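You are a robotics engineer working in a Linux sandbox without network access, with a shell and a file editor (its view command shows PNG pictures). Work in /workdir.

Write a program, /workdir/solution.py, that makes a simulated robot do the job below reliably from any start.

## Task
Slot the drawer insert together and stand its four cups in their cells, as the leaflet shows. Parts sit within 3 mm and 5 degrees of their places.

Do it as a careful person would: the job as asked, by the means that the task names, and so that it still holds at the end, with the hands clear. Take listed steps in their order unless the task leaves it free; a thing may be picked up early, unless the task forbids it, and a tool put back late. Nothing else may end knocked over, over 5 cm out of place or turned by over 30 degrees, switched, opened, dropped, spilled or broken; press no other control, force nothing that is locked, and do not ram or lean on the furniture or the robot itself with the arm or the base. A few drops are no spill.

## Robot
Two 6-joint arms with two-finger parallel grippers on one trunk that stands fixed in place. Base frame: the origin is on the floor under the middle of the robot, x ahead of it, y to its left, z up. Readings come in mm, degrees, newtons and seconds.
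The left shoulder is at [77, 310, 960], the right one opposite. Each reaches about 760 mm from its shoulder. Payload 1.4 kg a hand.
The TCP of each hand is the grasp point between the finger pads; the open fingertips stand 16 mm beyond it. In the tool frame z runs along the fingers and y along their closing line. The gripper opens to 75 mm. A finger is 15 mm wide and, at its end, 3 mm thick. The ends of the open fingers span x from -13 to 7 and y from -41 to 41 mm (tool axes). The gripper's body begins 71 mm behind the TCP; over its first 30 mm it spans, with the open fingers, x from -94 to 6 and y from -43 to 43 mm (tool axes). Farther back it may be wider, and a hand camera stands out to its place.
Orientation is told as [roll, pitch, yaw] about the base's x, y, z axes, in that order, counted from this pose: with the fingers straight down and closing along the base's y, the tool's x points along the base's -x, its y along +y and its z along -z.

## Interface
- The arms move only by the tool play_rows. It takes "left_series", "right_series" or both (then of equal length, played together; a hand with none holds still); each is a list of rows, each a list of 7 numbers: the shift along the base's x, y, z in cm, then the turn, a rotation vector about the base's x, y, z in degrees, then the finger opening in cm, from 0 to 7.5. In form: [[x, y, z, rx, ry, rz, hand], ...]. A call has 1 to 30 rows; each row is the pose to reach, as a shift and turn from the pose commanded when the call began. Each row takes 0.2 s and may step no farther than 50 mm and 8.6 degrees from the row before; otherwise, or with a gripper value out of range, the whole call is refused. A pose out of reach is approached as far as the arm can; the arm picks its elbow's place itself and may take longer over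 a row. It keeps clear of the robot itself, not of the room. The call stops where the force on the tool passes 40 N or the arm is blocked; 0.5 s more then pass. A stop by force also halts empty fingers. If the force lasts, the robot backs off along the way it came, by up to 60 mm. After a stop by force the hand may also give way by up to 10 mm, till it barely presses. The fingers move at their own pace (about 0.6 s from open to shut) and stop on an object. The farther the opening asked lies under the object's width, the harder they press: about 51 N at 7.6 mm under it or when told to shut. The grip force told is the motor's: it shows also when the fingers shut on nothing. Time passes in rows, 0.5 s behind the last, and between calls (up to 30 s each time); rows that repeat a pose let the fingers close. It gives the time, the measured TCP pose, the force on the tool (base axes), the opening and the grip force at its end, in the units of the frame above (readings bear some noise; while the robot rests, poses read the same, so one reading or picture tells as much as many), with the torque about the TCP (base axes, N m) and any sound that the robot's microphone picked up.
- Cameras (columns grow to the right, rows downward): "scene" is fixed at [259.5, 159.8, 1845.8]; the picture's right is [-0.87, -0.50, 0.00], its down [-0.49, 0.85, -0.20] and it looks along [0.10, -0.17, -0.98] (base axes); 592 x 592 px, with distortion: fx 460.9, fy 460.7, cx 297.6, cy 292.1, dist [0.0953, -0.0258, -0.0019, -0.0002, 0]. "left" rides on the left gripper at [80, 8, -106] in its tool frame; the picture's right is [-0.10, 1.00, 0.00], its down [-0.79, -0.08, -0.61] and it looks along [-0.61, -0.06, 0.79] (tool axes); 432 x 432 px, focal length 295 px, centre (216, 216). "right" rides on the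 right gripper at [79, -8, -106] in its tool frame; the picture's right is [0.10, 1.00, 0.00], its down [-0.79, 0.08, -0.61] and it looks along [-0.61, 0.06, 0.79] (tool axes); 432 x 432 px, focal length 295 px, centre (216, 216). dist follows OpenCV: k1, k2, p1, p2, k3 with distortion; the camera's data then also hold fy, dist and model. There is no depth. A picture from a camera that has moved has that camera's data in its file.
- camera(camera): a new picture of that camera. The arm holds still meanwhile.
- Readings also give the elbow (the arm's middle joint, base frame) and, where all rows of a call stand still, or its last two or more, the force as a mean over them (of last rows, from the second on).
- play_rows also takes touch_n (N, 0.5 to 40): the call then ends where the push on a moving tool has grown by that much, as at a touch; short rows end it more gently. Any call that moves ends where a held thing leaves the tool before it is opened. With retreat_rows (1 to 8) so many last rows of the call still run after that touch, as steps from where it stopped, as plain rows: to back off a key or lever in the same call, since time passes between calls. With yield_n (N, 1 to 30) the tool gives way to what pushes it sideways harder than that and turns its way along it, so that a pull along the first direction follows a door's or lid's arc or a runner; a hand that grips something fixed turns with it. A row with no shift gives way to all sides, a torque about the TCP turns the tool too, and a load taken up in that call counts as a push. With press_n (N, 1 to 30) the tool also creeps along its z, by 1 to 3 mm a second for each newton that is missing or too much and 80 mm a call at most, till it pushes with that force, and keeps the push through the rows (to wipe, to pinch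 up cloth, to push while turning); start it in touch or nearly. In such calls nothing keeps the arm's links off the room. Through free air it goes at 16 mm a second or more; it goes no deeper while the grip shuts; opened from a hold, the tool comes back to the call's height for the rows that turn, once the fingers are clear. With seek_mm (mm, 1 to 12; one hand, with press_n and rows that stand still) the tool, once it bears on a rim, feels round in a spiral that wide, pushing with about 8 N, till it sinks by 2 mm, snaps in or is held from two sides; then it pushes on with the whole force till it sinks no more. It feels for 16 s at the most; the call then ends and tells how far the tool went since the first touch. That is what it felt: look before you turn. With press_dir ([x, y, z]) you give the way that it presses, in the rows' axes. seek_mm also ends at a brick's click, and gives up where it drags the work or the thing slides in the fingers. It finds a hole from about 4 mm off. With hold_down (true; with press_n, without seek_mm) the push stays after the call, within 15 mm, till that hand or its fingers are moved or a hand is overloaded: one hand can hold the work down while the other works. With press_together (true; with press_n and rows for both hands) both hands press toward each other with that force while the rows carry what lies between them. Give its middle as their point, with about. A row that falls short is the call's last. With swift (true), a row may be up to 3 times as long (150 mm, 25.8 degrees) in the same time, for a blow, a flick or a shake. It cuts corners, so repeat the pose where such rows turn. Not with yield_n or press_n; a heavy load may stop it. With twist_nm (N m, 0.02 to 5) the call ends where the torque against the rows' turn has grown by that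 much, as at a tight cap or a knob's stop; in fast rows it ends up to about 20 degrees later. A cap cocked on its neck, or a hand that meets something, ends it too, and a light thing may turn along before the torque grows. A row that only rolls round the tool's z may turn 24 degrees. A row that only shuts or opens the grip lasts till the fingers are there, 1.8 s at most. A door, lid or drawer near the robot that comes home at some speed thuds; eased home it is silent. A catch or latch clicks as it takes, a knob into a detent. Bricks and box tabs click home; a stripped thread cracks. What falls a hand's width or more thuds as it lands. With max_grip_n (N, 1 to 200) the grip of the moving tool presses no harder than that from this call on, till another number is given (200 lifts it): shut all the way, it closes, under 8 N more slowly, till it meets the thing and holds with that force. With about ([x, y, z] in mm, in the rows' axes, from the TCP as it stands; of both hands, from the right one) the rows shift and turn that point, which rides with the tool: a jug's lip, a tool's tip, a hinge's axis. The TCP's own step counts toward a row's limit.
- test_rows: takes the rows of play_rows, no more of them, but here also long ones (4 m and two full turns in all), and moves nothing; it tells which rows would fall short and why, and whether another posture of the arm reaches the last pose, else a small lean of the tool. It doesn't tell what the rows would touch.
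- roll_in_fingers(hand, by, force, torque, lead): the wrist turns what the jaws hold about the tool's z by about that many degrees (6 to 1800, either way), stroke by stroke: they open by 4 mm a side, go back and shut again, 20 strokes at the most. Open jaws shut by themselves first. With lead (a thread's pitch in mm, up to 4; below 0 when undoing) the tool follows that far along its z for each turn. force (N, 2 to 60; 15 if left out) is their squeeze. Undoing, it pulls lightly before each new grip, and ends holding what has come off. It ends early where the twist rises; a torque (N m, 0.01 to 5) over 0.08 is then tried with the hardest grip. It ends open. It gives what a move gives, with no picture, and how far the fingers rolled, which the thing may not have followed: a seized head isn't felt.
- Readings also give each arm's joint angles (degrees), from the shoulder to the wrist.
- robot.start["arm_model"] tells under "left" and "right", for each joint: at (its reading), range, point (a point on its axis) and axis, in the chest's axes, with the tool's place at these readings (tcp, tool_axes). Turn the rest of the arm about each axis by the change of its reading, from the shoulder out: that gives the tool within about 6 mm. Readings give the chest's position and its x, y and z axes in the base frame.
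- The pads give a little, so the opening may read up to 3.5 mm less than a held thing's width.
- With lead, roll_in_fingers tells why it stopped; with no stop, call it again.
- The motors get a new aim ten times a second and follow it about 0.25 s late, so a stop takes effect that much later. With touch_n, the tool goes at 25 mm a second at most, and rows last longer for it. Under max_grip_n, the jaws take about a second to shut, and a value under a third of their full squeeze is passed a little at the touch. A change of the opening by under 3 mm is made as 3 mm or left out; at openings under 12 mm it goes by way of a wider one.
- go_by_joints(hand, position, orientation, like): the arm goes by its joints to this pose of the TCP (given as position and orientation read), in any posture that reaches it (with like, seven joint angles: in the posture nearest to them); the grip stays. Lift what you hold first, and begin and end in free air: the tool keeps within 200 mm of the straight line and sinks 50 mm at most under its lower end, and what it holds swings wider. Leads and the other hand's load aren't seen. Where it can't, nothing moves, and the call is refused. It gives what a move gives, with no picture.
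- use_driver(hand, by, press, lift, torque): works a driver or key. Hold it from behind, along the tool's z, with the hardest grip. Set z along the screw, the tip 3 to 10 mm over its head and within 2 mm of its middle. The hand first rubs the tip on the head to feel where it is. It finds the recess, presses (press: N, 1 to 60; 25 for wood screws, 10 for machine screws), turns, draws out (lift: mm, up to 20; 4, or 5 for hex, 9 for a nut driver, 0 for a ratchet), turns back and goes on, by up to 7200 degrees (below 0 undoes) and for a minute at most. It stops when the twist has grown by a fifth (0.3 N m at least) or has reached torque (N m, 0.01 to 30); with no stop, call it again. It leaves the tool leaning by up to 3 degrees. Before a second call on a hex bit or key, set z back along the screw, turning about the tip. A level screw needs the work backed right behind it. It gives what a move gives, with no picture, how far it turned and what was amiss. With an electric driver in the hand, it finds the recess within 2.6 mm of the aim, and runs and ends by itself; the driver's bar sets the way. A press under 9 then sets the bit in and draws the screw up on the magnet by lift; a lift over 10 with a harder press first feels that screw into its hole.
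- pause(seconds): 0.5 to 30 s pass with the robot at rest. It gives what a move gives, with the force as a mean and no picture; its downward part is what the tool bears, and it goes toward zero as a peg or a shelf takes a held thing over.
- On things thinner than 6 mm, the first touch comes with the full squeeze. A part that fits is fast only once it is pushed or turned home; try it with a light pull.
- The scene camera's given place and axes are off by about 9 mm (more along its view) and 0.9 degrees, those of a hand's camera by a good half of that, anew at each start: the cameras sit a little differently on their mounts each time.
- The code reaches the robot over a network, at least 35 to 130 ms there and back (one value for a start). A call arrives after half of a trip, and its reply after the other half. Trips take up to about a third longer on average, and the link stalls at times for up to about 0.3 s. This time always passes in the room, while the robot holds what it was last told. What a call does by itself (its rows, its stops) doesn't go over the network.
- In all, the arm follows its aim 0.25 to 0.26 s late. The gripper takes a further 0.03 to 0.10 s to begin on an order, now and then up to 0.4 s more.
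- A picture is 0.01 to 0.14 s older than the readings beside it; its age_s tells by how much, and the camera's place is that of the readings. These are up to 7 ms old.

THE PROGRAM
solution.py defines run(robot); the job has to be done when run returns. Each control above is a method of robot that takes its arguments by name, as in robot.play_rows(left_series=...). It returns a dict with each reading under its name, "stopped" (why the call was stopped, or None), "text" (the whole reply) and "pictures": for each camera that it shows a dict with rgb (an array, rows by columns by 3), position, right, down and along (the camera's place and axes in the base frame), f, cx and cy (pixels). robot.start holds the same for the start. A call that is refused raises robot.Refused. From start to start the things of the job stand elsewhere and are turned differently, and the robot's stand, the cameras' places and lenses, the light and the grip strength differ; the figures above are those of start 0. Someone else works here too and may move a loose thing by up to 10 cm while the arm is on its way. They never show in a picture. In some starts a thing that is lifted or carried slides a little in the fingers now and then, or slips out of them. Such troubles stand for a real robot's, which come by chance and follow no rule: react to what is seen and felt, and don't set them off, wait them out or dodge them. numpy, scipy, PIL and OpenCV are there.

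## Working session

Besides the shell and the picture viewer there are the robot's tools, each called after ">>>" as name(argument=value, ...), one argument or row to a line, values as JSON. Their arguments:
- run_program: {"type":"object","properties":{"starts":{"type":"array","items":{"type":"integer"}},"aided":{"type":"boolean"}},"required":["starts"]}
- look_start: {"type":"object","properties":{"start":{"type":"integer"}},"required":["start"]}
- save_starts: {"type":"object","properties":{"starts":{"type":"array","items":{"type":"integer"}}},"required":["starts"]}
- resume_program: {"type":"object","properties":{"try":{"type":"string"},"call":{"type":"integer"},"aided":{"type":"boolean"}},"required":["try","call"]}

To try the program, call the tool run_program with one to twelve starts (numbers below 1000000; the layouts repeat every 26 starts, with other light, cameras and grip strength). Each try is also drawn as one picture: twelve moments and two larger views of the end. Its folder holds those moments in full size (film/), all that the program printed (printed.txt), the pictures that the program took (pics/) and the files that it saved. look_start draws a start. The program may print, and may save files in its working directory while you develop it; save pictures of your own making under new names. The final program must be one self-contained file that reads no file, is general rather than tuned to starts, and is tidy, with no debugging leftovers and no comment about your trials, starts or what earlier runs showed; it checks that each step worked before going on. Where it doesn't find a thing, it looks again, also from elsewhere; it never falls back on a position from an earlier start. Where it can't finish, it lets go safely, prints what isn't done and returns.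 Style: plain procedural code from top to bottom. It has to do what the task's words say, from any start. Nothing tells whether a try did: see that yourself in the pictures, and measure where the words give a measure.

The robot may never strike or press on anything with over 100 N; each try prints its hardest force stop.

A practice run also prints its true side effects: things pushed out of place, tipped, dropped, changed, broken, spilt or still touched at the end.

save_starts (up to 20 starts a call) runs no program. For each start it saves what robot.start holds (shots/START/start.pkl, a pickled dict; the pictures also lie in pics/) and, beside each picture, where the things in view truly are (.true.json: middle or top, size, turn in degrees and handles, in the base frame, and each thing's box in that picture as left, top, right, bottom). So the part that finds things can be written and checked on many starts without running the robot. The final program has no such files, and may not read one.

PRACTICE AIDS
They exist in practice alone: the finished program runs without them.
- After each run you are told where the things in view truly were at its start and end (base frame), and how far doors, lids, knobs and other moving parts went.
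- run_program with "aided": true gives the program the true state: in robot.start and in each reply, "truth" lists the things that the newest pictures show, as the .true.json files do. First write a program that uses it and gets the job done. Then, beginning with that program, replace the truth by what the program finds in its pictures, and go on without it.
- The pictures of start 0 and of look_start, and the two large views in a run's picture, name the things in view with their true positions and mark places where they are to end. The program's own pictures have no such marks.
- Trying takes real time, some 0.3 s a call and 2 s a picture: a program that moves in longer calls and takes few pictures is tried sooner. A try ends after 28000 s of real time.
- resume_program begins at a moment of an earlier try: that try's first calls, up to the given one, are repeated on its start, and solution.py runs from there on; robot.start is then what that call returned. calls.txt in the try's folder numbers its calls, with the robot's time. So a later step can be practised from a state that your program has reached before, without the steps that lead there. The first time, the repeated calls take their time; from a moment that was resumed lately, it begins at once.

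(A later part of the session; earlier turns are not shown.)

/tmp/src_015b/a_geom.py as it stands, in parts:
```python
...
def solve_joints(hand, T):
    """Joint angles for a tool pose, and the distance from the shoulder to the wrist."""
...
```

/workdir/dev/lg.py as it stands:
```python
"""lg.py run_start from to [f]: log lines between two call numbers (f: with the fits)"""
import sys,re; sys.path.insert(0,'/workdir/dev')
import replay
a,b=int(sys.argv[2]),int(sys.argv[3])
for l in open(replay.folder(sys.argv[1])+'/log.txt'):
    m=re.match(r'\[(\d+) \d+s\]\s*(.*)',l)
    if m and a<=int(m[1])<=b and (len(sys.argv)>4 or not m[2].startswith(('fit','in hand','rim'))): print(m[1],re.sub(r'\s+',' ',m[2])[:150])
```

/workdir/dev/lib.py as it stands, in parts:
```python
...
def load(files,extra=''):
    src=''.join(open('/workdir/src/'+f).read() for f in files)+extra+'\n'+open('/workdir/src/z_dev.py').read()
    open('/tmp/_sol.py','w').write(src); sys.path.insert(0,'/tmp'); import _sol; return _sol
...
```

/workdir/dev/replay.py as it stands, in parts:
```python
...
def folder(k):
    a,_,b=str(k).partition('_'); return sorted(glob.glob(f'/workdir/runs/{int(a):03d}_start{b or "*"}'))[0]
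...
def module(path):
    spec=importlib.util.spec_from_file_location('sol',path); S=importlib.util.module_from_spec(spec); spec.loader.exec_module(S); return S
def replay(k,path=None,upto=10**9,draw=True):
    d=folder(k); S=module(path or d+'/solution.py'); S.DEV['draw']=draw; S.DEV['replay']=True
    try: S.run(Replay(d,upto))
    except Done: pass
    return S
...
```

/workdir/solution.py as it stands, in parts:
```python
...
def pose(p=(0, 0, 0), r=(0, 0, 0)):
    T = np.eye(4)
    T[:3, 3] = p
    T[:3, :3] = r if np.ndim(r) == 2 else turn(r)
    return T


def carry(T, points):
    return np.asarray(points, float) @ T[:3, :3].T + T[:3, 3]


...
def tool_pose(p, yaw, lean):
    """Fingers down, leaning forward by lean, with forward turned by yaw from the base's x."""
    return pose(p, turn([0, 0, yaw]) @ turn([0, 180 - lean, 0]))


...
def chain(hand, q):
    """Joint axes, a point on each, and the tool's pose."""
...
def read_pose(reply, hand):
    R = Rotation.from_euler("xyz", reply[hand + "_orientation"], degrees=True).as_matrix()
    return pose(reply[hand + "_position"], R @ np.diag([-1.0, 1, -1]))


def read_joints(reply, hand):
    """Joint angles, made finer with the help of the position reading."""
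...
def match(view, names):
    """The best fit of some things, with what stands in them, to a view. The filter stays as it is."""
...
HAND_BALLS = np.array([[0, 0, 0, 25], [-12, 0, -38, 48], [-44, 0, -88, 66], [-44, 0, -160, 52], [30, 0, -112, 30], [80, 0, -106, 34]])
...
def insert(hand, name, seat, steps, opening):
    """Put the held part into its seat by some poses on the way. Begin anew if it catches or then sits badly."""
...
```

```bash
cd /workdir && cat > dev/jq.py <<'E'
"""jq.py run_start hand from to: joint readings, command lead and force after each move"""
import sys,pickle; sys.path.insert(0,'/workdir/dev')
import replay,numpy as np
np.set_printoptions(precision=1,suppress=True,linewidth=200)
S=replay.module('/workdir/solution.py'); h=sys.argv[2]
s,calls=pickle.load(open(replay.folder(sys.argv[1])+'/calls.pkl','rb'))
cmd=S.read_pose(s,h)
for i,(n,kw,r) in enumerate(calls,1):
    if n=='play_rows' and h+'_series' in kw:
        row=np.array(kw[h+'_series'][-1])
        if int(sys.argv[3])<=i<=int(sys.argv[4]):
            q=S.read_joints(r,h)
            print(i,len(kw[h+'_series']),'d',row[:3]*10,row[3:6],'pos',np.array(r[h+'_position']),'q',q,'j3',r[h+'_joint angles'][2],'st %.0f'%S.solve_joints(h,S.read_pose(r,h))[1],'F',np.array(r[h+'_ft_force']),'!' if 'reach' in r['text'] else '')
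E
python3 dev/jq.py 16_132 left 135 168; python3 dev/jq.py 16_132 right 135 175; sed -n 60,131p src/a_geom.py
```

```text
135 8 d [0. 0. 0.] [0. 0. 0.] pos [491.1  79.5 777.1] q [-29.08  45.42  89.93  21.02  12.91 -28.3 ] j3 0.0 st 406 F [-0.3 -0.7  3.8] 
136 12 d [  7.08  -7.04 140.73] [-2.67 -2.35 -1.48] pos [489.6  79.9 885.1] q [-28.95  36.12  79.45  41.04  12.38 -28.1 ] j3 0.0 st 434 F [-0.3  0.3 -3.4] 
138 13 d [-113.62 -203.88  -31.83] [2.67 1.21 1.1 ] pos [ 379.6 -125.7  879.4] q [-56.3   56.82  43.59  64.48  22.3  -55.1 ] j3 0.0 st 499 F [-5.9  8.6 -2.3] 
142 16 d [  9.37 -16.33 -49.55] [ 3.72 -1.18 -0.35] pos [ 395.1 -149.5  841.1] q [-57.24  73.2   20.79  70.98  25.39 -55.3 ] j3 0.0 st 515 F [-0.1  0.4  3.1] 
143 6 d [-1.28  3.17 -1.16] [ 1.08  0.38 -0.75] pos [ 395.4 -148.4  837.3] q [-57.22  73.08  21.88  70.29  25.59 -55.2 ] j3 0.0 st 515 F [-1.1  2.1  2.4] 
144 7 d [-3.87 -3.42 -2.7 ] [-0.98  1.49 -0.41] pos [ 395.  -148.4  837. ] q [-57.27  73.83  20.41  71.19  25.61 -55.2 ] j3 0.0 st 515 F [-2.8  5.   1. ] 
147 7 d [ 13.54 -14.14  43.11] [-4.68 -7.03  0.2 ] pos [ 395.8 -152.6  843.3] q [-57.81  69.53  28.12  65.8   26.9  -55.  ] j3 0.0 st 512 F [  6.6 -10.   -0.5] 
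148 4 d [ 1.46 -0.38  3.44] [-0.32 -0.5   0.12] pos [ 396.4 -151.6  844.2] q [-57.82  69.07  28.9   65.42  27.3  -55.  ] j3 0.0 st 512 F [-0.7  1.8 -3.3] 
149 4 d [ 4.65 -7.52 15.06] [-2.33 -1.44 -0.  ] pos [ 400.3 -156.5  856.4] q [-57.79  67.69  29.29  64.19  27.4  -54.8 ] j3 0.0 st 511 F [ 1.1 -1.5 -3.5] 
152 3 d [ -8.27  13.88 -43.31] [5.01 3.28 1.04] pos [ 397.7 -153.   848.2] q [-57.87  67.64  31.02  63.81  27.61 -55.3 ] j3 0.0 st 510 F [ 0.4 -0.7  1.9] 
153 4 d [-4.96 -2.56 -1.8 ] [-0.47  1.77 -1.46] pos [ 394.4 -150.7  843.4] q [-57.88  68.27  30.59  64.81  27.11 -55.2 ] j3 0.0 st 511 F [-6.4 11.  -0.7] 
154 4 d [4.28 3.41 0.88] [ 1.05 -1.5   0.47] pos [ 395.2 -151.1  841.9] q [-57.88  69.26  28.98  65.51  27.21 -54.8 ] j3 0.0 st 512 F [ 0.4 -0.6 -0.1] 
157 4 d [ 3.87 -5.95 25.8 ] [-3.2  -1.92  0.77] pos [ 395.8 -151.6  842.1] q [-57.84  68.78  29.92  64.74  27.19 -55.09] j3 0.0 st 511 F [ 2.5 -5.  -1.4] 
158 4 d [ 0.41  0.04 11.15] [-0.36 -0.37  0.04] pos [ 397.7 -151.7  853.1] q [-57.82  67.73  29.73  65.13  27.69 -55.1 ] j3 0.0 st 511 F [ 4.1 -6.8 -1.9] 
159 3 d [ -3.77  -3.99 -31.98] [ 0.78  2.42 -1.27] pos [ 399.6 -159.5  857.1] q [-57.91  68.11  28.33  64.34  27.1  -54.99] j3 0.0 st 512 F [-0.4  0.2  1.9] 
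162 10 d [ -3.39  27.4  -35.95] [7.35 3.13 1.98] pos [ 397.9 -151.3  822.3] q [-57.63  76.22  19.22  69.91  27.19 -55.4 ] j3 0.0 st 515 F [-2.1  2.4  1.9] 
163 8 d [ 1.84 -6.62 19.99] [-2.8   0.04 -0.72] pos [ 398.2 -150.9  818.6] q [-57.44  75.51  21.42  68.43  26.69 -55.2 ] j3 0.0 st 515 F [ 3.5 -7.4 -0.5] 
164 9 d [ 1.96  6.74 -0.06] [ 1.65 -0.5   0.43] pos [ 398.1 -149.8  816.6] q [-57.4   75.49  21.88  68.28  26.7  -55.1 ] j3 0.0 st 515 F [ 3.  -6.5 -2.9] 
167 19 d [-15.9    6.68  49.52] [-3.27 -1.88 -0.4 ] pos [ 371.2 -127.9  830.3] q [-57.81  62.04  44.62  62.09  24.39 -56.  ] j3 0.0 st 498 F [  8.4 -14.2  -7.3] 
168 6 d [ 8.03  0.45 19.18] [-2.49  0.5   0.07] pos [ 373.9 -124.6  842.8] q [-56.85  61.04  43.51  63.99  22.71 -56.  ] j3 0.0 st 499 F [ 3.8 -6.9 -9. ] 
137 15 d [ -29.87 -271.69   53.03] [-11.8   32.69 -33.38] pos [ 279.5 -446.5  987.7] q [-29.44   3.62  98.64  75.11   1.58 -33.4 ] j3 0.0 st 381 F [-3.1  3.5 -2.6] 
139 19 d [105.39 134.01 -59.51] [ 24.13 -27.62  72.71] pos [ 384.2 -322.7  934.5] q [-14.8   11.94 102.99  66.46  35.5  -93.61] j3 0.0 st 368 F [-1.3 -0.6  2.2] 
169 6 d [16.03 -0.39  8.16] [ 0.09 -1.17  4.94] pos [ 396.9 -321.6  937.8] q [-14.2   15.72  97.6   70.39  35.7  -98.9 ] j3 0.0 st 384 F [-6.8  2.2 -2.4] 
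172 30 d [-135.01  154.6   125.82] [-12.52   9.75 -65.01] pos [ 373.8 -282.1 1032.9] q [ -3.79  10.72  80.43  87.11  27.4  -76.  ] j3 0.0 st 431 F [-0.5 -1.3 -2.2] !
173 18 d [ -95.51 -168.76  -43.76] [-19.13  15.58 -69.17] pos [ 278.8 -450.1  994.8] q [-30.1    3.6   97.02  76.32   1.4  -33.4 ] j3 0.0 st 386 F [ 5.  -1.1  2.3] 
174 20 d [-10.74 289.    55.62] [  3.18 -18.16  15.99] pos [ 301.6 -239.  1071.2] q [16.91 -5.36 87.83 82.79 -4.49  1.4 ] j3 0.0 st 412 F [3.3 0.4 4.3] !
175 8 d [-36.19  76.54 -20.67] [ 4.48 -5.33  4.56] pos [ 302.  -238.6 1070.8] q [17.01 -5.39 87.98 82.57 -4.7   2.  ] j3 0.0 st 412 F [ 4.3 -1.2  4.4] !
def heading(T):
    return np.degrees(np.arctan2(T[1, 0], T[0, 0]))


def wrap(angle, period=360):
    return (angle + period / 2) % period - period / 2


def tool_pose(p, yaw, lean):
    """Fingers down, leaning forward by lean, with forward turned by yaw from the base's x."""
    return pose(p, turn([0, 0, yaw]) @ turn([0, 180 - lean, 0]))


def corners(box):
    return np.array([[x, y, z] for x in box[:2] for y in box[2:4] for z in box[4:]], float)


# ---------------------------------------------------------------- arm kinematics

AXES = np.array([[0, 0, 1], [0, 1, 0], [0, 1, 0], [0, 1, 0], [-1, 0, 0], [0, 0, 1]], float)
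LINKS = np.array([[20, 0, 0], [0, 0, 264], [-60, 0, 245], [0, 0, 74], [0, 0, 0], [44, 0, 166.3]])
UPPER_ARM, FOREARM, ELBOW_ZERO = 264.0, 252.24, 13.76
JOINT_LOW = np.array([-120, -80, 24, -84, -82, -113])
JOINT_HIGH = np.array([120, 112, 168, 85, 82, 113])


def shoulder_axis(hand):
    return np.array([60.0, 300 * SIDE[hand], 960])


def chain(hand, q):
    """Joint axes, a point on each, and the tool's pose."""
    R, p, axes, points = np.eye(3), shoulder_axis(hand), [], []
    for axis, link, angle in zip(AXES, LINKS, q):
        axes.append(R @ axis)
        points.append(p)
        R = R @ turn(axis * angle)
        p = p + R @ link
    return np.array(axes), np.array(points), pose(p, R)


def solve_joints(hand, T):
    """Joint angles for a tool pose, and the distance from the shoulder to the wrist."""
    x, z = T[:3, 0], T[:3, 2]
    wrist = carry(T, -LINKS[5]) - shoulder_axis(hand)
    swing = np.arctan2(wrist[1], wrist[0])
    out = np.array([np.cos(swing), np.sin(swing), 0])
    across = np.array([-out[1], out[0], 0])
    link = np.array([z @ out, z[2]])
    link /= norm(link)
    end = np.array([norm(wrist[:2]) - LINKS[0, 0], wrist[2]]) - LINKS[3, 2] * link
    bend = np.arccos(np.clip((end @ end - UPPER_ARM ** 2 - FOREARM ** 2) / (2 * UPPER_ARM * FOREARM), -1, 1))
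    lift = np.arctan2(*end) - np.arctan2(FOREARM * np.sin(bend), UPPER_ARM + FOREARM * np.cos(bend))
    hinge = np.cross(across, z)
    q = np.degrees([swing, lift, bend, np.arctan2(*link) % (2 * np.pi) - lift - bend,
                    np.arcsin(z @ across), np.arctan2(np.cross(hinge, x) @ z, hinge @ x)])
    return q + [0, 0, ELBOW_ZERO, -ELBOW_ZERO, 0, 0], norm(end)


def point_jacobian(hand, q, point=(0, 0, 0)):
    """Shift of a point on the tool, and the tool's turn, for one degree of each joint."""
    axes, points, T = chain(hand, q)
    return np.vstack([np.radians(np.cross(axes, carry(T, point) - points)).T, axes.T])


def wrist_load(hand, q):
    """Torque of the hand's weight about each joint (N m), for the three wrist joints only."""
    axes, points, T = chain(hand, q)
    torque = (np.cross(carry(T, [-35, 0, -100]) - points, [0, 0, -0.009]) * axes).sum(1)
    return torque * [0, 0, 0, 1, 1, 1]
```

```bash
cd /workdir && cat > /tmp/a.py <<'E'
import sys; sys.path.insert(0,'/workdir/dev')
import replay,numpy as np
np.set_printoptions(precision=0,suppress=True,linewidth=200)
S=replay.module('/workdir/solution.py')
for fy in (-92,-80,-42):
  print('frame y',fy)
  for lean in (20,28,35,42):
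    row=[]
    for gx in (-35,-55,-83,-100):
        st=[]
        for lift in (0,64,94):
            T=S.pose([435,fy-60.5,746+lift])@S.tool_pose((gx,0,38),0,lean)
            q,s=S.solve_joints('left',T); st.append(s)
        row.append('%s q4 %.0f q5 %.0f'%(np.array(st),q[3],q[4]))
    print(lean,' | '.join(row))
# other far cases
for fy in (108,58):
    T=S.pose([435,fy+60.5,746])@S.pose(r=[0,0,180])@S.tool_pose((46.5,0,38),180,28); print('turned right',fy,S.solve_joints('right',T)[1])
for fy in (108,58,8):
  for x in (-69.5,69.5):
    T=S.pose([435+x,fy,774],[0,0,90])@S.tool_pose((-30.25,0,31),0,20); print('bar',fy,x,S.solve_joints('right',T)[1])
for x in (78,15):
    T=S.pose([435+x,-92,746],[0,0,-90])@S.tool_pose((-35,0,38),0,28); print('short',x,S.solve_joints('left',T)[1])
E
python3 /tmp/a.py
cat > dev/st.py <<'E'
"""st.py run: greatest stretch of each arm in each step"""
import sys,glob,re,pickle; sys.path.insert(0,'/workdir/dev')
import replay,numpy as np
S=replay.module('/workdir/solution.py')
for d in sorted(glob.glob(f'/workdir/runs/{int(sys.argv[1]):03d}_start*')):
    s,calls=pickle.load(open(d+'/calls.pkl','rb')); L=open(d+'/log.txt').read().split('\n')
    marks=[(int(m[1]),m[2]) for l in L for m in [re.match(r'\[(\d+) .*===== (?:fit_board |)(.*?)(?: \[|$)',l)] if m]+[(len(calls),'')]
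    out=[]
    for (a,name),(b,_) in zip(marks,marks[1:]):
        st=[(S.solve_joints(h,S.read_pose(r,h))[1],h[0]) for n,kw,r in calls[a:b] if n=='play_rows' for h in S.HANDS if h+'_series' in kw]
        if st and max(st)[0]>503: out.append('%s %s%.0f x%d'%(name,max(st)[1],max(st)[0],sum(v>505 for v,_ in st)))
    print(d[-3:],int(d.split('start')[1])%26,'; '.join(out))
E
python3 dev/st.py 16; python3 dev/st.py 15
```

```text
frame y -92
20 [525.83 537.83 545.95] q4 81 q5 16 | [515.15 527.41 535.69] q4 82 q5 16 | [501.12 513.73 522.25] q4 84 q5 17 | [493.16 505.99 514.64] q4 80 q5 17
28 [506.32 518.12 526.25] q4 77 q5 23 | [496.54 508.6  516.9 ] q4 78 q5 24 | [483.88 496.3  504.82] q4 67 q5 24 | [476.81 489.44 498.09] q4 65 q5 25
35 [489.93 501.15 509.11] q4 63 q5 29 | [480.98 492.46 500.58] q4 60 q5 30 | [469.59 481.42 489.76] q4 57 q5 31 | [463.35 475.4  483.86] q4 57 q5 31
42 [474.29 484.5  492.09] q4 50 q5 35 | [466.19 476.67 484.42] q4 49 q5 36 | [456.11 466.94 474.91] q4 49 q5 37 | [450.74 461.78 469.87] q4 49 q5 38
frame y -80
20 [515.94 528.16 536.42] q4 82 q5 16 | [505.06 517.55 525.99] q4 82 q5 16 | [490.75 503.61 512.29] q4 76 q5 17 | [482.62 495.72 504.54] q4 72 q5 17
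28 [496.08 508.11 516.39] q4 77 q5 23 | [486.09 498.4  506.85] q4 67 q5 23 | [473.16 485.84 494.54] q4 63 q5 24 | [465.94 478.84 487.67] q4 61 q5 24
35 [479.39 490.83 498.93] q4 58 q5 29 | [470.23 481.95 490.23] q4 56 q5 30 | [458.57 470.67 479.18] q4 54 q5 30 | [452.19 464.5  473.15] q4 53 q5 31
42 [463.45 473.87 481.61] q4 47 q5 35 | [455.15 465.85 473.76] q4 46 q5 36 | [444.81 455.88 464.03] q4 46 q5 37 | [439.3  450.59 458.87] q4 46 q5 38
frame y -42
20 [485.23 498.18 506.92] q4 71 q5 15 | [473.66 486.93 495.88] q4 66 q5 16 | [458.41 472.14 481.37] q4 63 q5 16 | [449.73 463.73 473.14] q4 61 q5 17
28 [464.18 476.97 485.76] q4 57 q5 22 | [453.52 466.63 475.63] q4 55 q5 23 | [439.65 453.22 462.51] q4 53 q5 23 | [431.88 445.73 455.18] q4 53 q5 24
35 [446.47 458.66 467.29] q4 47 q5 28 | [436.64 449.15 457.99] q4 46 q5 29 | [424.05 437.03 446.15] q4 46 q5 30 | [417.14 430.39 439.68] q4 45 q5 30
42 [429.57 440.67 448.93] q4 38 q5 34 | [420.58 432.01 440.49] q4 37 q5 35 | [409.33 421.23 429.98] q4 38 q5 36 | [403.31 415.48 424.4 ] q4 38 q5 37
turned right 108 514.5443821634994
turned right 58 471.46890610363624
bar 108 -69.5 442.76790340049587
bar 108 69.5 544.0500979890705
bar 58 -69.5 407.7821823707307
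bar 58 69.5 515.7357710582259
bar 8 -69.5 376.05295097718584
bar 8 69.5 490.77661812966244
short 78 515.5083846792514
short 15 463.6276748760153
130 0 
131 1 
132 2 short 1 l516 x15; long 1 l515 x15
133 3 short 1 l516 x13
137 7 white cup 2 r509 x2
138 8 teal cup 2 r505 x1
139 9 short 1 l516 x8
140 10 teal cup 2 r507 x2
141 11 white cup 2 r509 x6
147 17 short 1 l516 x8; long 1 l514 x18
151 21 short 1 l516 x10; long 1 l510 x10
155 25 bar r513 x18
107 3 short 1 l516 x18
108 4 
109 5 
110 6 
117 13 
119 15 
120 16 teal cup 2 l504 x0
121 17 short 1 l516 x10; long 1 l513 x15
122 18 short 1 l512 x22
125 21 short 1 l507 x4; long 1 l514 x26
127 23 
128 24 
```

```bash
cd /workdir && python3 dev/lg.py 16_132 187 200 | cut -c1-100; python3 dev/jq.py 16_132 right 176 195; python3 dev/jq.py 16_132 left 176 195;  cat > /tmp/a.py <<'E'
import sys,pickle,glob; sys.path.insert(0,'/workdir/dev')
import replay,numpy as np
np.set_printoptions(precision=0,suppress=True,linewidth=200)
S=replay.module('/workdir/solution.py')
def balls(h,q):
    _,j,T=S.chain(h,q)
    links = [[*(a + share * (b - a)), 48] for a, b in zip(j[1:3], j[2:4]) for share in (0.25, 0.5, 0.75, 1)]
    return np.vstack([np.c_[S.carry(T, S.HAND_BALLS[:, :3]), S.HAND_BALLS[:, 3]], links]),T
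for d in sorted(glob.glob('runs/016_start*')):
    s,calls=pickle.load(open(d+'/calls.pkl','rb')); last=-9
    for i,(n,kw,r) in enumerate(calls,1):
        if n=='play_rows' and 'meet the other' in r['text']:
            if i-last>3:
                (A,TA),(B,TB)=(balls(h,S.read_joints(r,h)) for h in S.HANDS)
                D=np.linalg.norm(A[:,None,:3]-B[:,:3],axis=2)-A[:,3:]-B[:,3]; a,b=np.unravel_index(D.argmin(),D.shape)
                print(d[-3:],i,[k for k in kw],'clear %.0f'%D.min(),a,b,A[a],B[b],'L',TA[:3,3],'R',TB[:3,3],r['left_elbow'],r['right_elbow'])
            last=i
E
python3 /tmp/a.py; python3 dev/lg.py 16_155 556 572 | cut -c1-100
```

```text
187 STOPPED None ['left hand out of reach, approached as far as the arm can: row 1 (row 1: the arm w
187 parks right 2.00
188 STOPPED None ['right hand out of reach, approached as far as the arm can: row 1 (row 1: the arm 
196 TRUTH before push None
196 ===== shift_frame 493.44
196 view left -15 46 480
176 14 d [ -20.96 -209.97  -89.66] [ 3.18 13.37 -9.46] pos [ 302.3 -239.  1068.8] q [16.95 -5.61 88.68 81.99 -4.73  1.99] j3 0.0 st 410 F [ 2.6 -0.1  3.2] !
177 8 d [-40.42  76.25 -10.16] [ 4.23 -7.32  4.27] pos [ 302.6 -238.8 1068.4] q [17.   -5.62 88.8  81.81 -4.8   2.  ] j3 0.0 st 410 F [ 3.9 -0.2  3.8] !
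178 8 d [-37.24  76.24 -17.77] [ 4.47 -5.01  5.13] pos [ 302.7 -238.8 1068.4] q [16.99 -5.61 88.79 81.8  -4.8   2.  ] j3 0.0 st 410 F [ 4.4 -0.6  3.3] !
179 14 d [ -21.76 -209.87  -87.25] [ 3.25 13.57 -9.43] pos [ 302.7 -238.8 1068.3] q [16.99 -5.6  88.8  81.8  -4.8   2.  ] j3 0.0 st 410 F [1.1 1.2 1.6] !
180 8 d [-40.86  76.13  -9.67] [ 4.27 -7.24  4.25] pos [ 302.7 -238.7 1068.3] q [17.01 -5.6  88.8  81.8  -4.8   2.  ] j3 0.0 st 410 F [1.5 0.2 1.2] !
181 8 d [-37.31  76.17 -17.7 ] [ 4.47 -5.01  5.12] pos [ 302.6 -238.7 1068.3] q [17.01 -5.61 88.8  81.81 -4.79  2.  ] j3 0.0 st 410 F [ 1.9 -1.5  1.6] !
182 14 d [ -21.68 -209.94  -87.16] [ 3.24 13.55 -9.45] pos [ 302.5 -238.7 1068. ] q [17.01 -5.59 88.84 81.82 -4.79  2.  ] j3 0.0 st 409 F [2.6 0.1 3.1] !
183 8 d [-40.69  76.06  -9.43] [ 4.29 -7.31  4.23] pos [ 302.4 -238.5 1067.5] q [17.04 -5.62 89.   81.71 -4.77  2.01] j3 0.0 st 409 F [3.3 0.6 3.2] !
184 8 d [-37.07  76.02 -16.87] [ 4.48 -5.12  5.08] pos [ 302.4 -238.5 1067.5] q [17.04 -5.64 89.04 81.69 -4.78  2.01] j3 0.0 st 409 F [2.6 0.5 2.2] !
185 14 d [ -21.47 -210.07  -86.26] [ 3.24 13.47 -9.48] pos [ 302.5 -238.6 1067.2] q [17.02 -5.63 89.09 81.62 -4.78  2.  ] j3 0.0 st 409 F [2.  0.9 2. ] !
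186 8 d [-40.7   75.99  -8.53] [ 4.29 -7.33  4.22] pos [ 302.5 -238.5 1067.2] q [17.04 -5.63 89.09 81.62 -4.78  2.01] j3 0.0 st 409 F [1.3 0.5 1.6] !
188 14 d [ -21.63 -210.1   -86.02] [ 3.24 13.47 -9.47] pos [ 302.5 -238.5 1067.1] q [17.03 -5.62 89.1  81.62 -4.78  2.01] j3 0.0 st 409 F [ 0.9 -0.2  2. ] !
187 13 d [107.32 206.92   6.24] [-1.4   0.13 -0.78] pos [ 383.7 -125.5  879.8] q [-56.73  57.5   42.58  64.67  24.89 -55.21] j3 0.0 st 500 F [-0.1  0.2 -3.1] !
189 13 d [109.05 207.35  -2.82] [-0.02 -0.19 -0.22] pos [496.8  83.6 880.5] q [-29.34  36.52  80.43  38.52  15.79 -27.9 ] j3 0.0 st 431 F [ 7.4 -4.4 -1. ] 
190 12 d [ -14.93   -6.84 -124.  ] [ 0.18  4.93 -0.24] pos [489.   76.7 779.7] q [-29.81  45.54  88.91  22.63  13.9  -28.5 ] j3 0.0 st 409 F [0.7 0.1 2.5] 
191 6 d [13.03  2.94 36.5 ] [-0.36 -4.39  0.13] pos [492.6  77.8 792.8] q [-29.59  43.44  89.8   22.18  14.1  -28.2 ] j3 0.0 st 407 F [ 5.7 -3.9 -2.5] 
192 8 d [ -9.54  -0.62 -45.55] [1.03 2.77 0.47] pos [489.3  77.  777.2] q [-29.92  45.29  90.28  20.68  14.29 -28.3 ] j3 0.0 st 405 F [ 0.8 -0.4  6.3] 
193 5 d [0. 0. 0.] [0. 0. 0.] pos [492.6  81.1 776.9] q [-29.72  45.3   90.6   19.9   15.49 -28.2 ] j3 0.0 st 405 F [-1.1  2.3  6. ] 
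194 11 d [ 11.52   0.4  124.34] [-1.28 -3.41 -0.57] pos [494.7  80.8 868.6] q [-29.58  36.22  83.93  34.32  15.3  -28.  ] j3 0.0 st 423 F [ 0.2  0.4 -3. ] 
195 5 d [-0. -0. -0.] [0. 0. 0.] pos [495.   80.4 870.4] q [-29.61  36.21  83.53  34.72  15.3  -27.9 ] j3 0.0 st 424 F [-0.8 -1.  -2.3] 
132 174 ['right_series'] clear 11 13 2 [ 331.21 -113.77 1116.53   48.  ] [ 319.2  -227.59 1167.39   66.  ] L [ 383.35 -125.91  878.22] R [ 301.58 -239.03 1071.27] [193.0, 96.9, 1101.1] [54.9, -300.9, 1222.8]
133 702 ['right_series'] clear 64 1 3 [467.96  16.73 957.81  48.  ] [322.14 -58.03 947.1   52.  ] L [467.14  -4.2  923.91] R [311.22 -65.6  781.69] [218.1, 220.0, 1171.9] [173.1, -196.1, 1188.0]
147 1139 ['right_series'] clear 63 1 2 [497.23   7.63 954.86  48.  ] [341.42 -35.77 881.85  66.  ] L [497.5  -11.95 920.15] R [342.39 -55.37 785.44] [246.0, 205.9, 1145.9] [179.0, -196.1, 1184.9]
558 grip white cup 2 [-1.84 0.38 0. 0.1 -0.42 -0.13] gap 50.70 41.20
560 parks left -65.09
562 view left -50 70 332.95
563 STOPPED None ["left hand out of reach, approached as far as the arm can: row 11 (row 11: the arm
563 parks left 60.11
565 STOPPED None ["left hand out of reach, approached as far as the arm can: row 11 (row 11: the arm
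565 MISHAP the left arm's way is blocked
565 ===== stand_cup 4
572 ===== white cup 2 [ 385.45 -300.06] [-109.5 30.25]
572 view right -0.01 35 250
```

```bash
cd /workdir && grep -h STOPPED runs/016_start155/log.txt runs/016_start140/log.txt runs/016_start147/log.txt runs/016_start133/log.txt | sed 's/out of reach, approached as far as the arm can//' | cut -c1-220; python3 dev/jq.py 16_155 left 555 567;  python3 dev/jq.py 16_155 right 560 563; python3 dev/jq.py 16_140 left 330 337; python3 dev/lg.py 16_140 328 337 | cut -c1-80
```

```text
[563 909s] STOPPED None ["left hand : row 11 (row 11: the arm would meet the robot's body; short by 23.0 mm and 6.0 degrees)"]
[565 915s] STOPPED None ["left hand : row 11 (row 11: the arm would meet the robot's body; short by 22.0 mm and 5.0 degrees)"]
[335 484s] STOPPED None ['left hand : row 13 (row 13: joint 4 at its end (1 is at the shoulder); short by 6.0 mm and 1.0 degrees)']
[194 287s] STOPPED stopped in row 7 (left hand): the held thing left the tool; the commanded pose is now the measured one []
[1139 1565s] STOPPED None ['right hand : row 10 (row 10: the arm would meet the other arm; short by 4.0 mm and 0.0 degrees)']
[1140 1566s] STOPPED None ['right hand : row 2 (row 2: the arm would meet the other arm; short by 8.0 mm and 0.0 degrees)']
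[1142 1569s] STOPPED None ['right hand : row 1 (row 1: the arm would meet the other arm; short by 13.0 mm and 1.0 degrees)']
[702 972s] STOPPED None ['right hand : row 6 (row 6: the arm would meet the other arm; short by 5.0 mm and 0.0 degrees)']
[703 973s] STOPPED None ['right hand : row 2 (row 2: the arm would meet the other arm; short by 6.0 mm and 0.0 degrees)']
[705 976s] STOPPED None ['right hand : row 1 (row 1: the arm would meet the other arm; short by 22.0 mm and 2.0 degrees)']
561 23 d [-41.51 355.77  72.47] [33.16 33.76 87.83] pos [281.1 448.4 991.1] q [31.02  2.2  99.07 73.47 -2.78 28.91] j3 0.0 st 380 F [-3.4 -3.6 -3.7] 
563 17 d [ -77.5  -284.57  -72.77] [-20.12 -39.52 -49.34] pos [244.5 222.4 949.8] q [-17.13 -42.61 143.12  43.54 -10.62  14.59] j3 0.0 st 221 F [3.4 1.7 2.5] !
564 14 d [ 38.73 232.46  42.99] [10.57 31.47 35.86] pos [282.4 445.9 988.7] q [30.55  2.11 99.7  72.89 -2.97 28.71] j3 0.0 st 378 F [-3.4 -3.7 -2.6] 
565 17 d [ -79.15 -283.32  -70.6 ] [-20.64 -39.04 -48.1 ] pos [244.1 222.3 946.7] q [-16.6  -43.13 144.17  42.72 -11.6   15.6 ] j3 0.0 st 217 F [2.2 2.  2.4] !
562 20 d [-341.36  255.25  -18.05] [-1.6   0.4  79.08] pos [337.8  38.8 917.1] q [ 44.31  16.79 105.37  24.88  26.3  -39.9 ] j3 0.0 st 360 F [5.  3.7 0.1] 
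335 30 d [246.02  33.25   1.85] [-11.59  -4.03 -52.17] pos [ 225.1   85.2 1127. ] q [-52.13  -3.09  72.82  86.61  -0.52   0.09] j3 0.0 st 449 F [-4.1  0.6 -5.4] !
336 21 d [  56.35  371.44 -145.13] [11.19 17.76 49.16] pos [280.2 457.9 990.4] q [30.68  4.4  97.23 75.02 -0.41 34.09] j3 0.0 st 385 F [ 0.3 -1.   1.7] 
337 24 d [ 270.51 -300.32  -71.85] [-34.04 -34.55 -85.9 ] pos [551.8 163.7 915.8] q [ -5.69  50.9   50.53  70.73 -45.1   84.39] j3 0.0 st 490 F [-11.9   0.1  -3. ] 
331 grip white cup 2 [-0.22 -0.14 -0.25 0.09 -0.06 -0.04] gap 50.90 45.20
334 view left -90 70 332.95
335 STOPPED None ['left hand out of reach, approached as far as the arm can: row
335 parks left -5.25
```

```bash
cd /workdir && cat > /tmp/a.py <<'E'
import sys,pickle,glob; sys.path.insert(0,'/workdir/dev')
import replay,numpy as np
np.set_printoptions(precision=0,suppress=True,linewidth=200)
S=replay.module('/workdir/solution.py'); Q=[]
for d in sorted(glob.glob('runs/01[456]_start*')):
    s,calls=pickle.load(open(d+'/calls.pkl','rb'))
    Q+=[S.read_joints(r,h) for n,kw,r in calls if n=='play_rows' for h in S.HANDS if h+'_series' in kw and 'reach' not in r['text']]
Q=np.array(Q); print(np.percentile(Q,[0,.1,1,99,99.9,100],axis=0))
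m=s['arm_model']['left']; print([j['range'] for j in (m['joints'] if isinstance(m,dict) else m)])
for fy in (-92,-42,8):
  for lean in (28,35):
    row=[]
    for gx in (-35,-88):
        for x in (78,15):
            row.append((gx,x,round(S.solve_joints('left',S.pose([435+x,fy,746+65],[0,0,-90])@S.tool_pose((gx,0,38),0,lean))[1])))
    print(fy,lean,row)
for fy in (8,58,108):
    print('bar',fy,[(gx,lean,round(S.solve_joints('right',S.pose([435+69.5,fy,774+35],[0,0,90])@S.tool_pose((gx,0,31),0,lean))[1])) for gx in (-30.25,-88) for lean in (20,28)])
E
python3 /tmp/a.py; python3 dev/lg.py 16_147 372 800 | grep -v "TRUTH\|hover\|step\|parks\|tilt" | cut -c1-110
```

```text
[[ -76.19  -44.9    13.83  -50.62  -59.81 -104.3 ]
 [ -69.89  -27.89   18.04  -36.11  -59.3   -95.26]
 [ -62.22   -4.84   29.85  -23.4   -40.26  -61.4 ]
 [  52.07   71.79  139.9    76.58   31.7    73.1 ]
 [  55.84   78.4   162.61   83.12   40.85   86.83]
 [  63.5    83.04  167.06   85.02   55.21  103.6 ]]
395 NOT IN
397 view left -80 70 332.95
441 centre [-3.66 -1.47 1.32]
446 centre [-3.1 -1.15 3.53]
451 centre [-3.11 -0.95 3.98]
456 centre [-2.54 -0.69 3.36]
463 SEAT white cup 1 [-2.28 -1.94 0.13] [ 0.02 -0.01 0.33] True
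463 view right 40 35 285.90
465 AGAIN seat white cup 1 [-2.3 -0.13 0.7 ] [0.05 0.05 0.27] True
465 ===== stand_cup 2
465 ===== teal cup 1 [ 547.51 -338.85] [109.5 90.75]
465 view right -4.56 35 250
467 plan 1 1.3 1.3 right 0 0 35 None
482 grip teal cup 1 [-2.92 -0.25 -3.6 -0.04 -0.11 0.08] gap 50.80 42.50
486 view left -90 70 332.95
514 NOT IN
516 view left -80 60 372.95
560 centre [-0.94 -0.54 3.72]
567 SEAT teal cup 1 [ 0.6 0.1 -0.02] [-0. 0.01 -0.14] True
567 ===== stand_cup 3
567 ===== white cup 2 [ 657.96 -315.46] [46.5 30.25]
567 view right -1.48 45 250
569 plan 1 1.6 1.6 right 3 0 35 None
583 grip white cup 2 [ 8.08 -3.43 2.99 0.58 1.15 -0.14] gap 71.80 0.10
585 MISHAP the right hand missed the white cup 2
585 ===== stand_cup 3
585 ===== white cup 2 [ 656.53 -315.6 ] [46.5 30.25]
585 view right -1.50 45 250
587 plan 1 1.6 1.6 right 0 0 35 None
602 grip white cup 2 [ 1.91 -0.82 -2.15 0.29 0.68 -0.22] gap 51.00 40.70
605 view left -90 70 332.95
633 NOT IN
635 view left -95 70 332.95
680 centre [ 0.17 -1.66 5.02]
684 centre [-1.52 0.8 3.17]
689 centre [-1.46 -0.45 3.21]
694 MISSED ['white cup 2'] -> []
694 centre [ 0.42 -0.3 4.53]
701 SEAT white cup 2 [-0.34 -0.77 0.17] [-0.01 -0. 0.35] True
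701 ===== stand_cup 4
701 ===== teal cup 2 [ 688.73 -401.35] [ 46.5 -90.75]
701 view right -9.16 55 250
703 plan 1 5.6 5.6 right 0 0 50 None
717 grip teal cup 2 [ 5.57 3.2 1.74 -0.48 0.62 0.39] gap 72.00 0.10
719 MISHAP the right hand missed the teal cup 2
719 ===== stand_cup 4
719 ===== teal cup 2 [ 688.77 -402.25] [ 46.5 -90.75]
719 view right -9.24 55 250
721 plan 1 5.5 5.5 right 0 0 50 None
736 grip teal cup 2 [ 2.9 1.83 0.29 -0.36 0.49 0.38] gap 51.10 41.90
739 view left -90 70 332.95
767 NOT IN
769 view left -95 70 332.95
797 NOT IN
799 view left -90 70 332.95Traceback (most recent call last):
  File "/tmp/a.py", line 9, in <module>
    m=s['arm_model']['left']; print([j['range'] for j in (m['joints'] if isinstance(m,dict) else m)])
                                                          ~^^^^^^^^^^
KeyError: 'joints'
```

```bash
cd /workdir && sed -i "/arm_model/d" /tmp/a.py && python3 /tmp/a.py | tail -9; python3 dev/jq.py 16_147 right 425 458 | sed 's/j3 0.0//'; python3 dev/jq.py 16_147 right 570 603| sed 's/j3 0.0//'
```

```text
-92 28 [(-35, 78, 527), (-35, 15, 477), (-88, 78, 502), (-88, 15, 449)]
-92 35 [(-35, 78, 510), (-35, 15, 457), (-88, 78, 487), (-88, 15, 432)]
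-42 28 [(-35, 78, 503), (-35, 15, 450), (-88, 78, 482), (-88, 15, 427)]
-42 35 [(-35, 78, 488), (-35, 15, 433), (-88, 78, 469), (-88, 15, 412)]
8 28 [(-35, 78, 483), (-35, 15, 428), (-88, 78, 467), (-88, 15, 409)]
8 35 [(-35, 78, 470), (-35, 15, 413), (-88, 78, 457), (-88, 15, 398)]
bar 8 [(-30.25, 20, 498), (-30.25, 28, 481), (-88, 20, 475), (-88, 28, 461)]
bar 58 [(-30.25, 20, 523), (-30.25, 28, 504), (-88, 20, 495), (-88, 28, 478)]
bar 108 [(-30.25, 20, 551), (-30.25, 28, 529), (-88, 20, 519), (-88, 28, 500)]
425 6 d [ -6.58  -2.36 -19.52] [-0.44  1.25 -0.02] pos [ 537.1 -123.6  871.2] q [19.61 39.12 78.84 33.82 -3.2  20.4 ]  st 435 F [0.3 0.  2.4] 
428 8 d [-0.6  -4.23 26.73] [ 1.82 -2.67  0.22] pos [ 531.9 -128.5  872.1] q [19.23 37.12 82.12 32.01 -2.99 20.2 ]  st 427 F [ 8.5  3.8 -0.6] 
431 27 d [  4.15   7.76 -33.51] [-8.47  9.91 -1.31] pos [ 539.4 -120.6  857.5] q [21.12 48.98 62.8  48.41 -7.19 20.7 ]  st 470 F [-9.5 -4.9 -1.1] 
434 9 d [  0.74   3.33 -27.86] [-0.44 -0.37  1.14] pos [ 541.2 -118.3  835.9] q [21.42 51.12 63.82 45.61 -7.59 20.7 ]  st 468 F [-0.4 -1.6  1.9] 
437 5 d [  0.1    0.24 -11.96] [-0.04  0.25  0.11] pos [ 543.  -116.7  824.6] q [21.56 52.46 64.   44.12 -7.68 20.4 ]  st 468 F [1.1 0.2 1.8] 
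438 4 d [ 4.7   1.53 24.95] [ 0.93 -2.5  -0.04] pos [ 541.  -117.7  823. ] q [21.56 52.29 64.64 43.94 -7.71 20.39]  st 466 F [ 8.4  3.8 -1. ] 
439 3 d [0.44 0.02 1.77] [ 0.03 -0.2  -0.02] pos [ 541.1 -117.8  823.2] q [21.55 52.25 64.68 43.91 -7.78 20.4 ]  st 466 F [ 8.   3.7 -1.4] 
442 4 d [0.48 0.18 3.32] [ 0.09 -0.21 -0.  ] pos [ 541.5 -117.6  825. ] q [21.57 51.96 64.79 43.86 -7.81 20.4 ]  st 466 F [ 4.4  1.6 -1.5] 
443 3 d [-0.03 -0.01  0.07] [ 0. -0.  0.] pos [ 541.5 -117.5  825.1] q [21.58 51.95 64.79 43.86 -7.8  20.4 ]  st 466 F [ 5.3  2.2 -1.8] 
444 3 d [-0.05 -0.02 -0.22] [-0.01  0.02  0.  ] pos [ 541.5 -117.5  825.2] q [21.58 51.94 64.79 43.87 -7.8  20.4 ]  st 466 F [ 5.7  2.3 -1.8] 
447 3 d [0.22 0.91 0.42] [ 0.45 -0.03 -0.98] pos [ 541.5 -117.3  825.4] q [21.59 51.92 64.78 43.87 -7.8  20.5 ]  st 466 F [ 5.6  2.4 -1.3] 
448 3 d [-0.   -0.   -0.01] [-0.  0. -0.] pos [ 541.5 -117.3  825.5] q [21.59 51.91 64.78 43.87 -7.8  20.5 ]  st 466 F [ 6.1  1.4 -2.1] 
449 3 d [-0. -0. -0.] [-0.  0. -0.] pos [ 541.7 -117.1  825.7] q [21.6  51.91 64.76 43.85 -7.8  20.5 ]  st 466 F [ 5.8  1.1 -1.6] 
452 3 d [0.65 0.33 0.78] [ 0.09 -0.12 -0.08] pos [ 541.6 -117.2  828.4] q [21.6  51.32 65.28 43.57 -7.8  20.5 ]  st 465 F [ 8.7  3.  -0.7] 
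453 3 d [  1.19   0.52 -20.83] [-0.59  1.53 -0.05] pos [ 542.9 -116.3  826.8] q [21.63 51.79 64.8  43.51 -7.79 20.5 ]  st 466 F [-8.4 -3.8 -0.6] 
454 3 d [ -9.38  -3.99 -10.31] [-0.79  1.8  -0.08] pos [ 541.1 -117.2  823.7] q [21.63 51.98 65.1  43.51 -7.89 20.7 ]  st 465 F [-1.4 -1.1  1.9] 
458 5 d [ 0. -0.  0.] [0. 0. 0.] pos [ 540.6 -117.5  821.1] q [21.61 52.28 65.09 43.5  -7.9  20.8 ]  st 465 F [ 0.3 -0.3  0.9] 
570 9 d [57.13 -3.62 32.43] [ -3.44 -16.59 -24.45] pos [ 646.7 -311.8  912.6] q [  1.89  56.36  40.96  49.78 -16.7   23.3 ]  st 502 F [-12.4  -2.   -2. ] 
572 9 d [ -4.49   7.13 -55.05] [0.56 1.51 3.17] pos [ 648.7 -306.8  859.1] q [  2.23  57.02  51.78  38.36 -15.99  22.41]  st 488 F [4.9 0.  2.5] 
574 5 d [0. 0. 0.] [0. 0. 0.] pos [ 648.5 -306.5  858.8] q [  2.23  57.03  51.83  38.32 -15.89  22.3 ]  st 488 F [-1.  -0.9  0.6] 
575 4 d [ 2.65 -3.33 22.15] [-0.41 -2.62 -1.93] pos [ 647.8 -307.1  859.1] q [  2.22  56.89  51.99  38.39 -16.09  22.5 ]  st 488 F [ 7.4 -0.1 -0.4] 
576 4 d [0.43 0.   4.33] [ 0.02 -0.41 -0.  ] pos [ 647.5 -307.1  861.6] q [  2.26  56.29  52.68  37.99 -16.21  22.6 ]  st 487 F [12.4  0.4 -0.6] 
577 4 d [-0.07  3.26  0.27] [0.42 0.31 1.88] pos [ 646.9 -306.5  861.7] q [  2.27  56.    53.2   37.7  -16.01  22.5 ]  st 486 F [ 9.7  1.2 -1.6] 
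578 3 d [ -4.4   -0.2  -25.72] [-0.11  2.58 -0.01] pos [ 647.  -306.5  859.6] q [  2.28  56.13  53.43  37.32 -16.01  22.3 ]  st 485 F [-1.1  0.4  1.2] 
579 9 d [ -1.05  -3.33 -44.08] [-0.49 -0.41 -1.89] pos [ 647.3 -306.6  824.2] q [  2.27  57.41  59.41  29.51 -16.11  22.7 ]  st 476 F [0.4 0.2 2.2] 
580 4 d [ 6.43 -0.61  3.11] [-0.68 -0.68  1.06] pos [ 649.5 -306.7  821.1] q [  2.3   57.89  59.4   28.61 -16.2   22.3 ]  st 476 F [-7.  -0.7  1.4] 
581 4 d [ 0.1   4.96 -4.31] [ 1.89  0.03 -0.27] pos [ 647.8 -306.1  814.2] q [  2.3   58.57  59.44  28.55 -16.    22.4 ]  st 476 F [-10.9  -1.    0.2] 
582 3 d [0.77 0.07 1.04] [ 0.03 -0.17 -0.04] pos [ 651.  -305.7  817. ] q [  2.33  58.68  58.79  28.5  -15.99  22.4 ]  st 477 F [-9.4 -0.7  0.1] 
583 3 d [ -9.79 -10.62 -10.46] [-1.24  1.82 -1.34] pos [ 644.2 -309.6  808.2] q [  2.01  58.8   60.07  28.57 -16.19  22.6 ]  st 475 F [3.4 0.9 1.9] 
584 10 d [  1.77   0.06 120.5 ] [ 0.08 -2.28 -0.  ] pos [ 640.5 -310.1  895.1] q [  1.98  54.88  47.31  45.83 -16.21  22.6 ]  st 494 F [-0.8  0.8 -3.3] 
585 5 d [0. 0. 0.] [0. 0. 0.] pos [ 641.2 -310.1  896.3] q [  1.98  54.89  47.06  45.95 -16.21  22.7 ]  st 495 F [-1.8  0.8 -2.7] 
586 9 d [-50.92   6.85 -18.13] [ 2.55 14.52 23.65] pos [ 597.  -304.5  887.9] q [ 0.21 53.88 47.4  56.11 -2.9   2.5 ]  st 494 F [11.5  0.3  0.1] 
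588 9 d [57.73 -2.67  3.45] [ -2.79 -13.81 -24.3 ] pos [ 646.7 -310.   910.8] q [  2.05  56.25  41.56  49.28 -16.69  23.4 ]  st 501 F [-12.7  -1.7  -2.2] 
590 8 d [ -5.84   5.85 -57.94] [0.47 1.93 3.14] pos [ 646.6 -307.4  858. ] q [  2.2   57.22  51.41  39.2  -16.1   22.6 ]  st 489 F [3.4 0.  1.9] 
592 5 d [0. 0. 0.] [0. 0. 0.] pos [ 646.7 -307.2  856.5] q [  2.21  57.21  51.82  38.72 -16.1   22.6 ]  st 488 F [2.5 0.2 2.3] 
593 4 d [ 5.01  0.4  31.7 ] [ 0.13 -3.41  0.25] pos [ 648.7 -306.5  863.4] q [  2.25  56.19  52.59  37.79 -15.89  22.1 ]  st 487 F [12.4  0.1  1. ] 
594 4 d [ 0.29 -3.14  1.29] [-0.35 -0.48 -1.94] pos [ 648.6 -306.7  863.5] q [  2.27  56.17  52.6   37.82 -16.11  22.5 ]  st 487 F [ 5.6  0.3 -1.2] 
595 4 d [-0.3  -0.85  0.63] [-0.7   0.26  0.94] pos [ 647.2 -306.8  863.8] q [  2.28  55.8   53.19  37.69 -16.11  22.3 ]  st 486 F [8.1 0.5 0.1] 
596 4 d [ -5.14  -0.24 -29.76] [-0.14  2.99 -0.  ] pos [ 645.9 -307.   859.8] q [  2.29  56.    53.59  37.49 -16.2   22.2 ]  st 485 F [ 1.5 -1.1  1.9] 
597 9 d [ -1.04   4.51 -45.84] [ 1.73 -0.21 -0.24] pos [ 647.4 -306.   822. ] q [  2.31  57.98  58.7   30.01 -16.    22.5 ]  st 477 F [-0.3 -0.6  2.9] 
598 4 d [-1.34 -0.83 -3.7 ] [-0.62  0.62  0.91] pos [ 645.  -305.9  812.9] q [  2.3   58.74  59.03  29.72 -15.9   22.4 ]  st 476 F [-4.4  0.2  1.9] 
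599 4 d [ 8.05 -3.22 32.61] [-0.88 -3.28 -0.71] pos [ 646.9 -306.4  815.8] q [  2.28  58.57  58.89  29.5  -16.01  22.4 ]  st 477 F [ 8.8  0.4 -1.6] 
600 4 d [ 0.  0. -0.] [ 0. -0.  0.] pos [ 647.1 -306.4  816.1] q [  2.3   58.53  58.93  29.42 -16.1   22.4 ]  st 477 F [10.7  0.7 -1.5] 
601 3 d [ 0.  0. -0.] [ 0. -0. -0.] pos [ 647.1 -306.3  816.2] q [  2.31  58.5   58.99  29.39 -16.1   22.4 ]  st 477 F [10.6  0.8 -1.4] 
602 8 d [0. 0. 0.] [0. 0. 0.] pos [ 647.3 -306.4  816.5] q [  2.35  58.28  59.47  28.88 -16.29  22.41]  st 476 F [ 5.8 -0.1 -0.7] 
603 12 d [-10.62  -0.5   82.3 ] [-0.17  3.58 -0.  ] pos [ 639.6 -306.7  921.6] q [  2.35  54.91  41.28  51.57 -16.21  22.3 ]  st 501 F [-13.5  -1.6  -3.4] 
```

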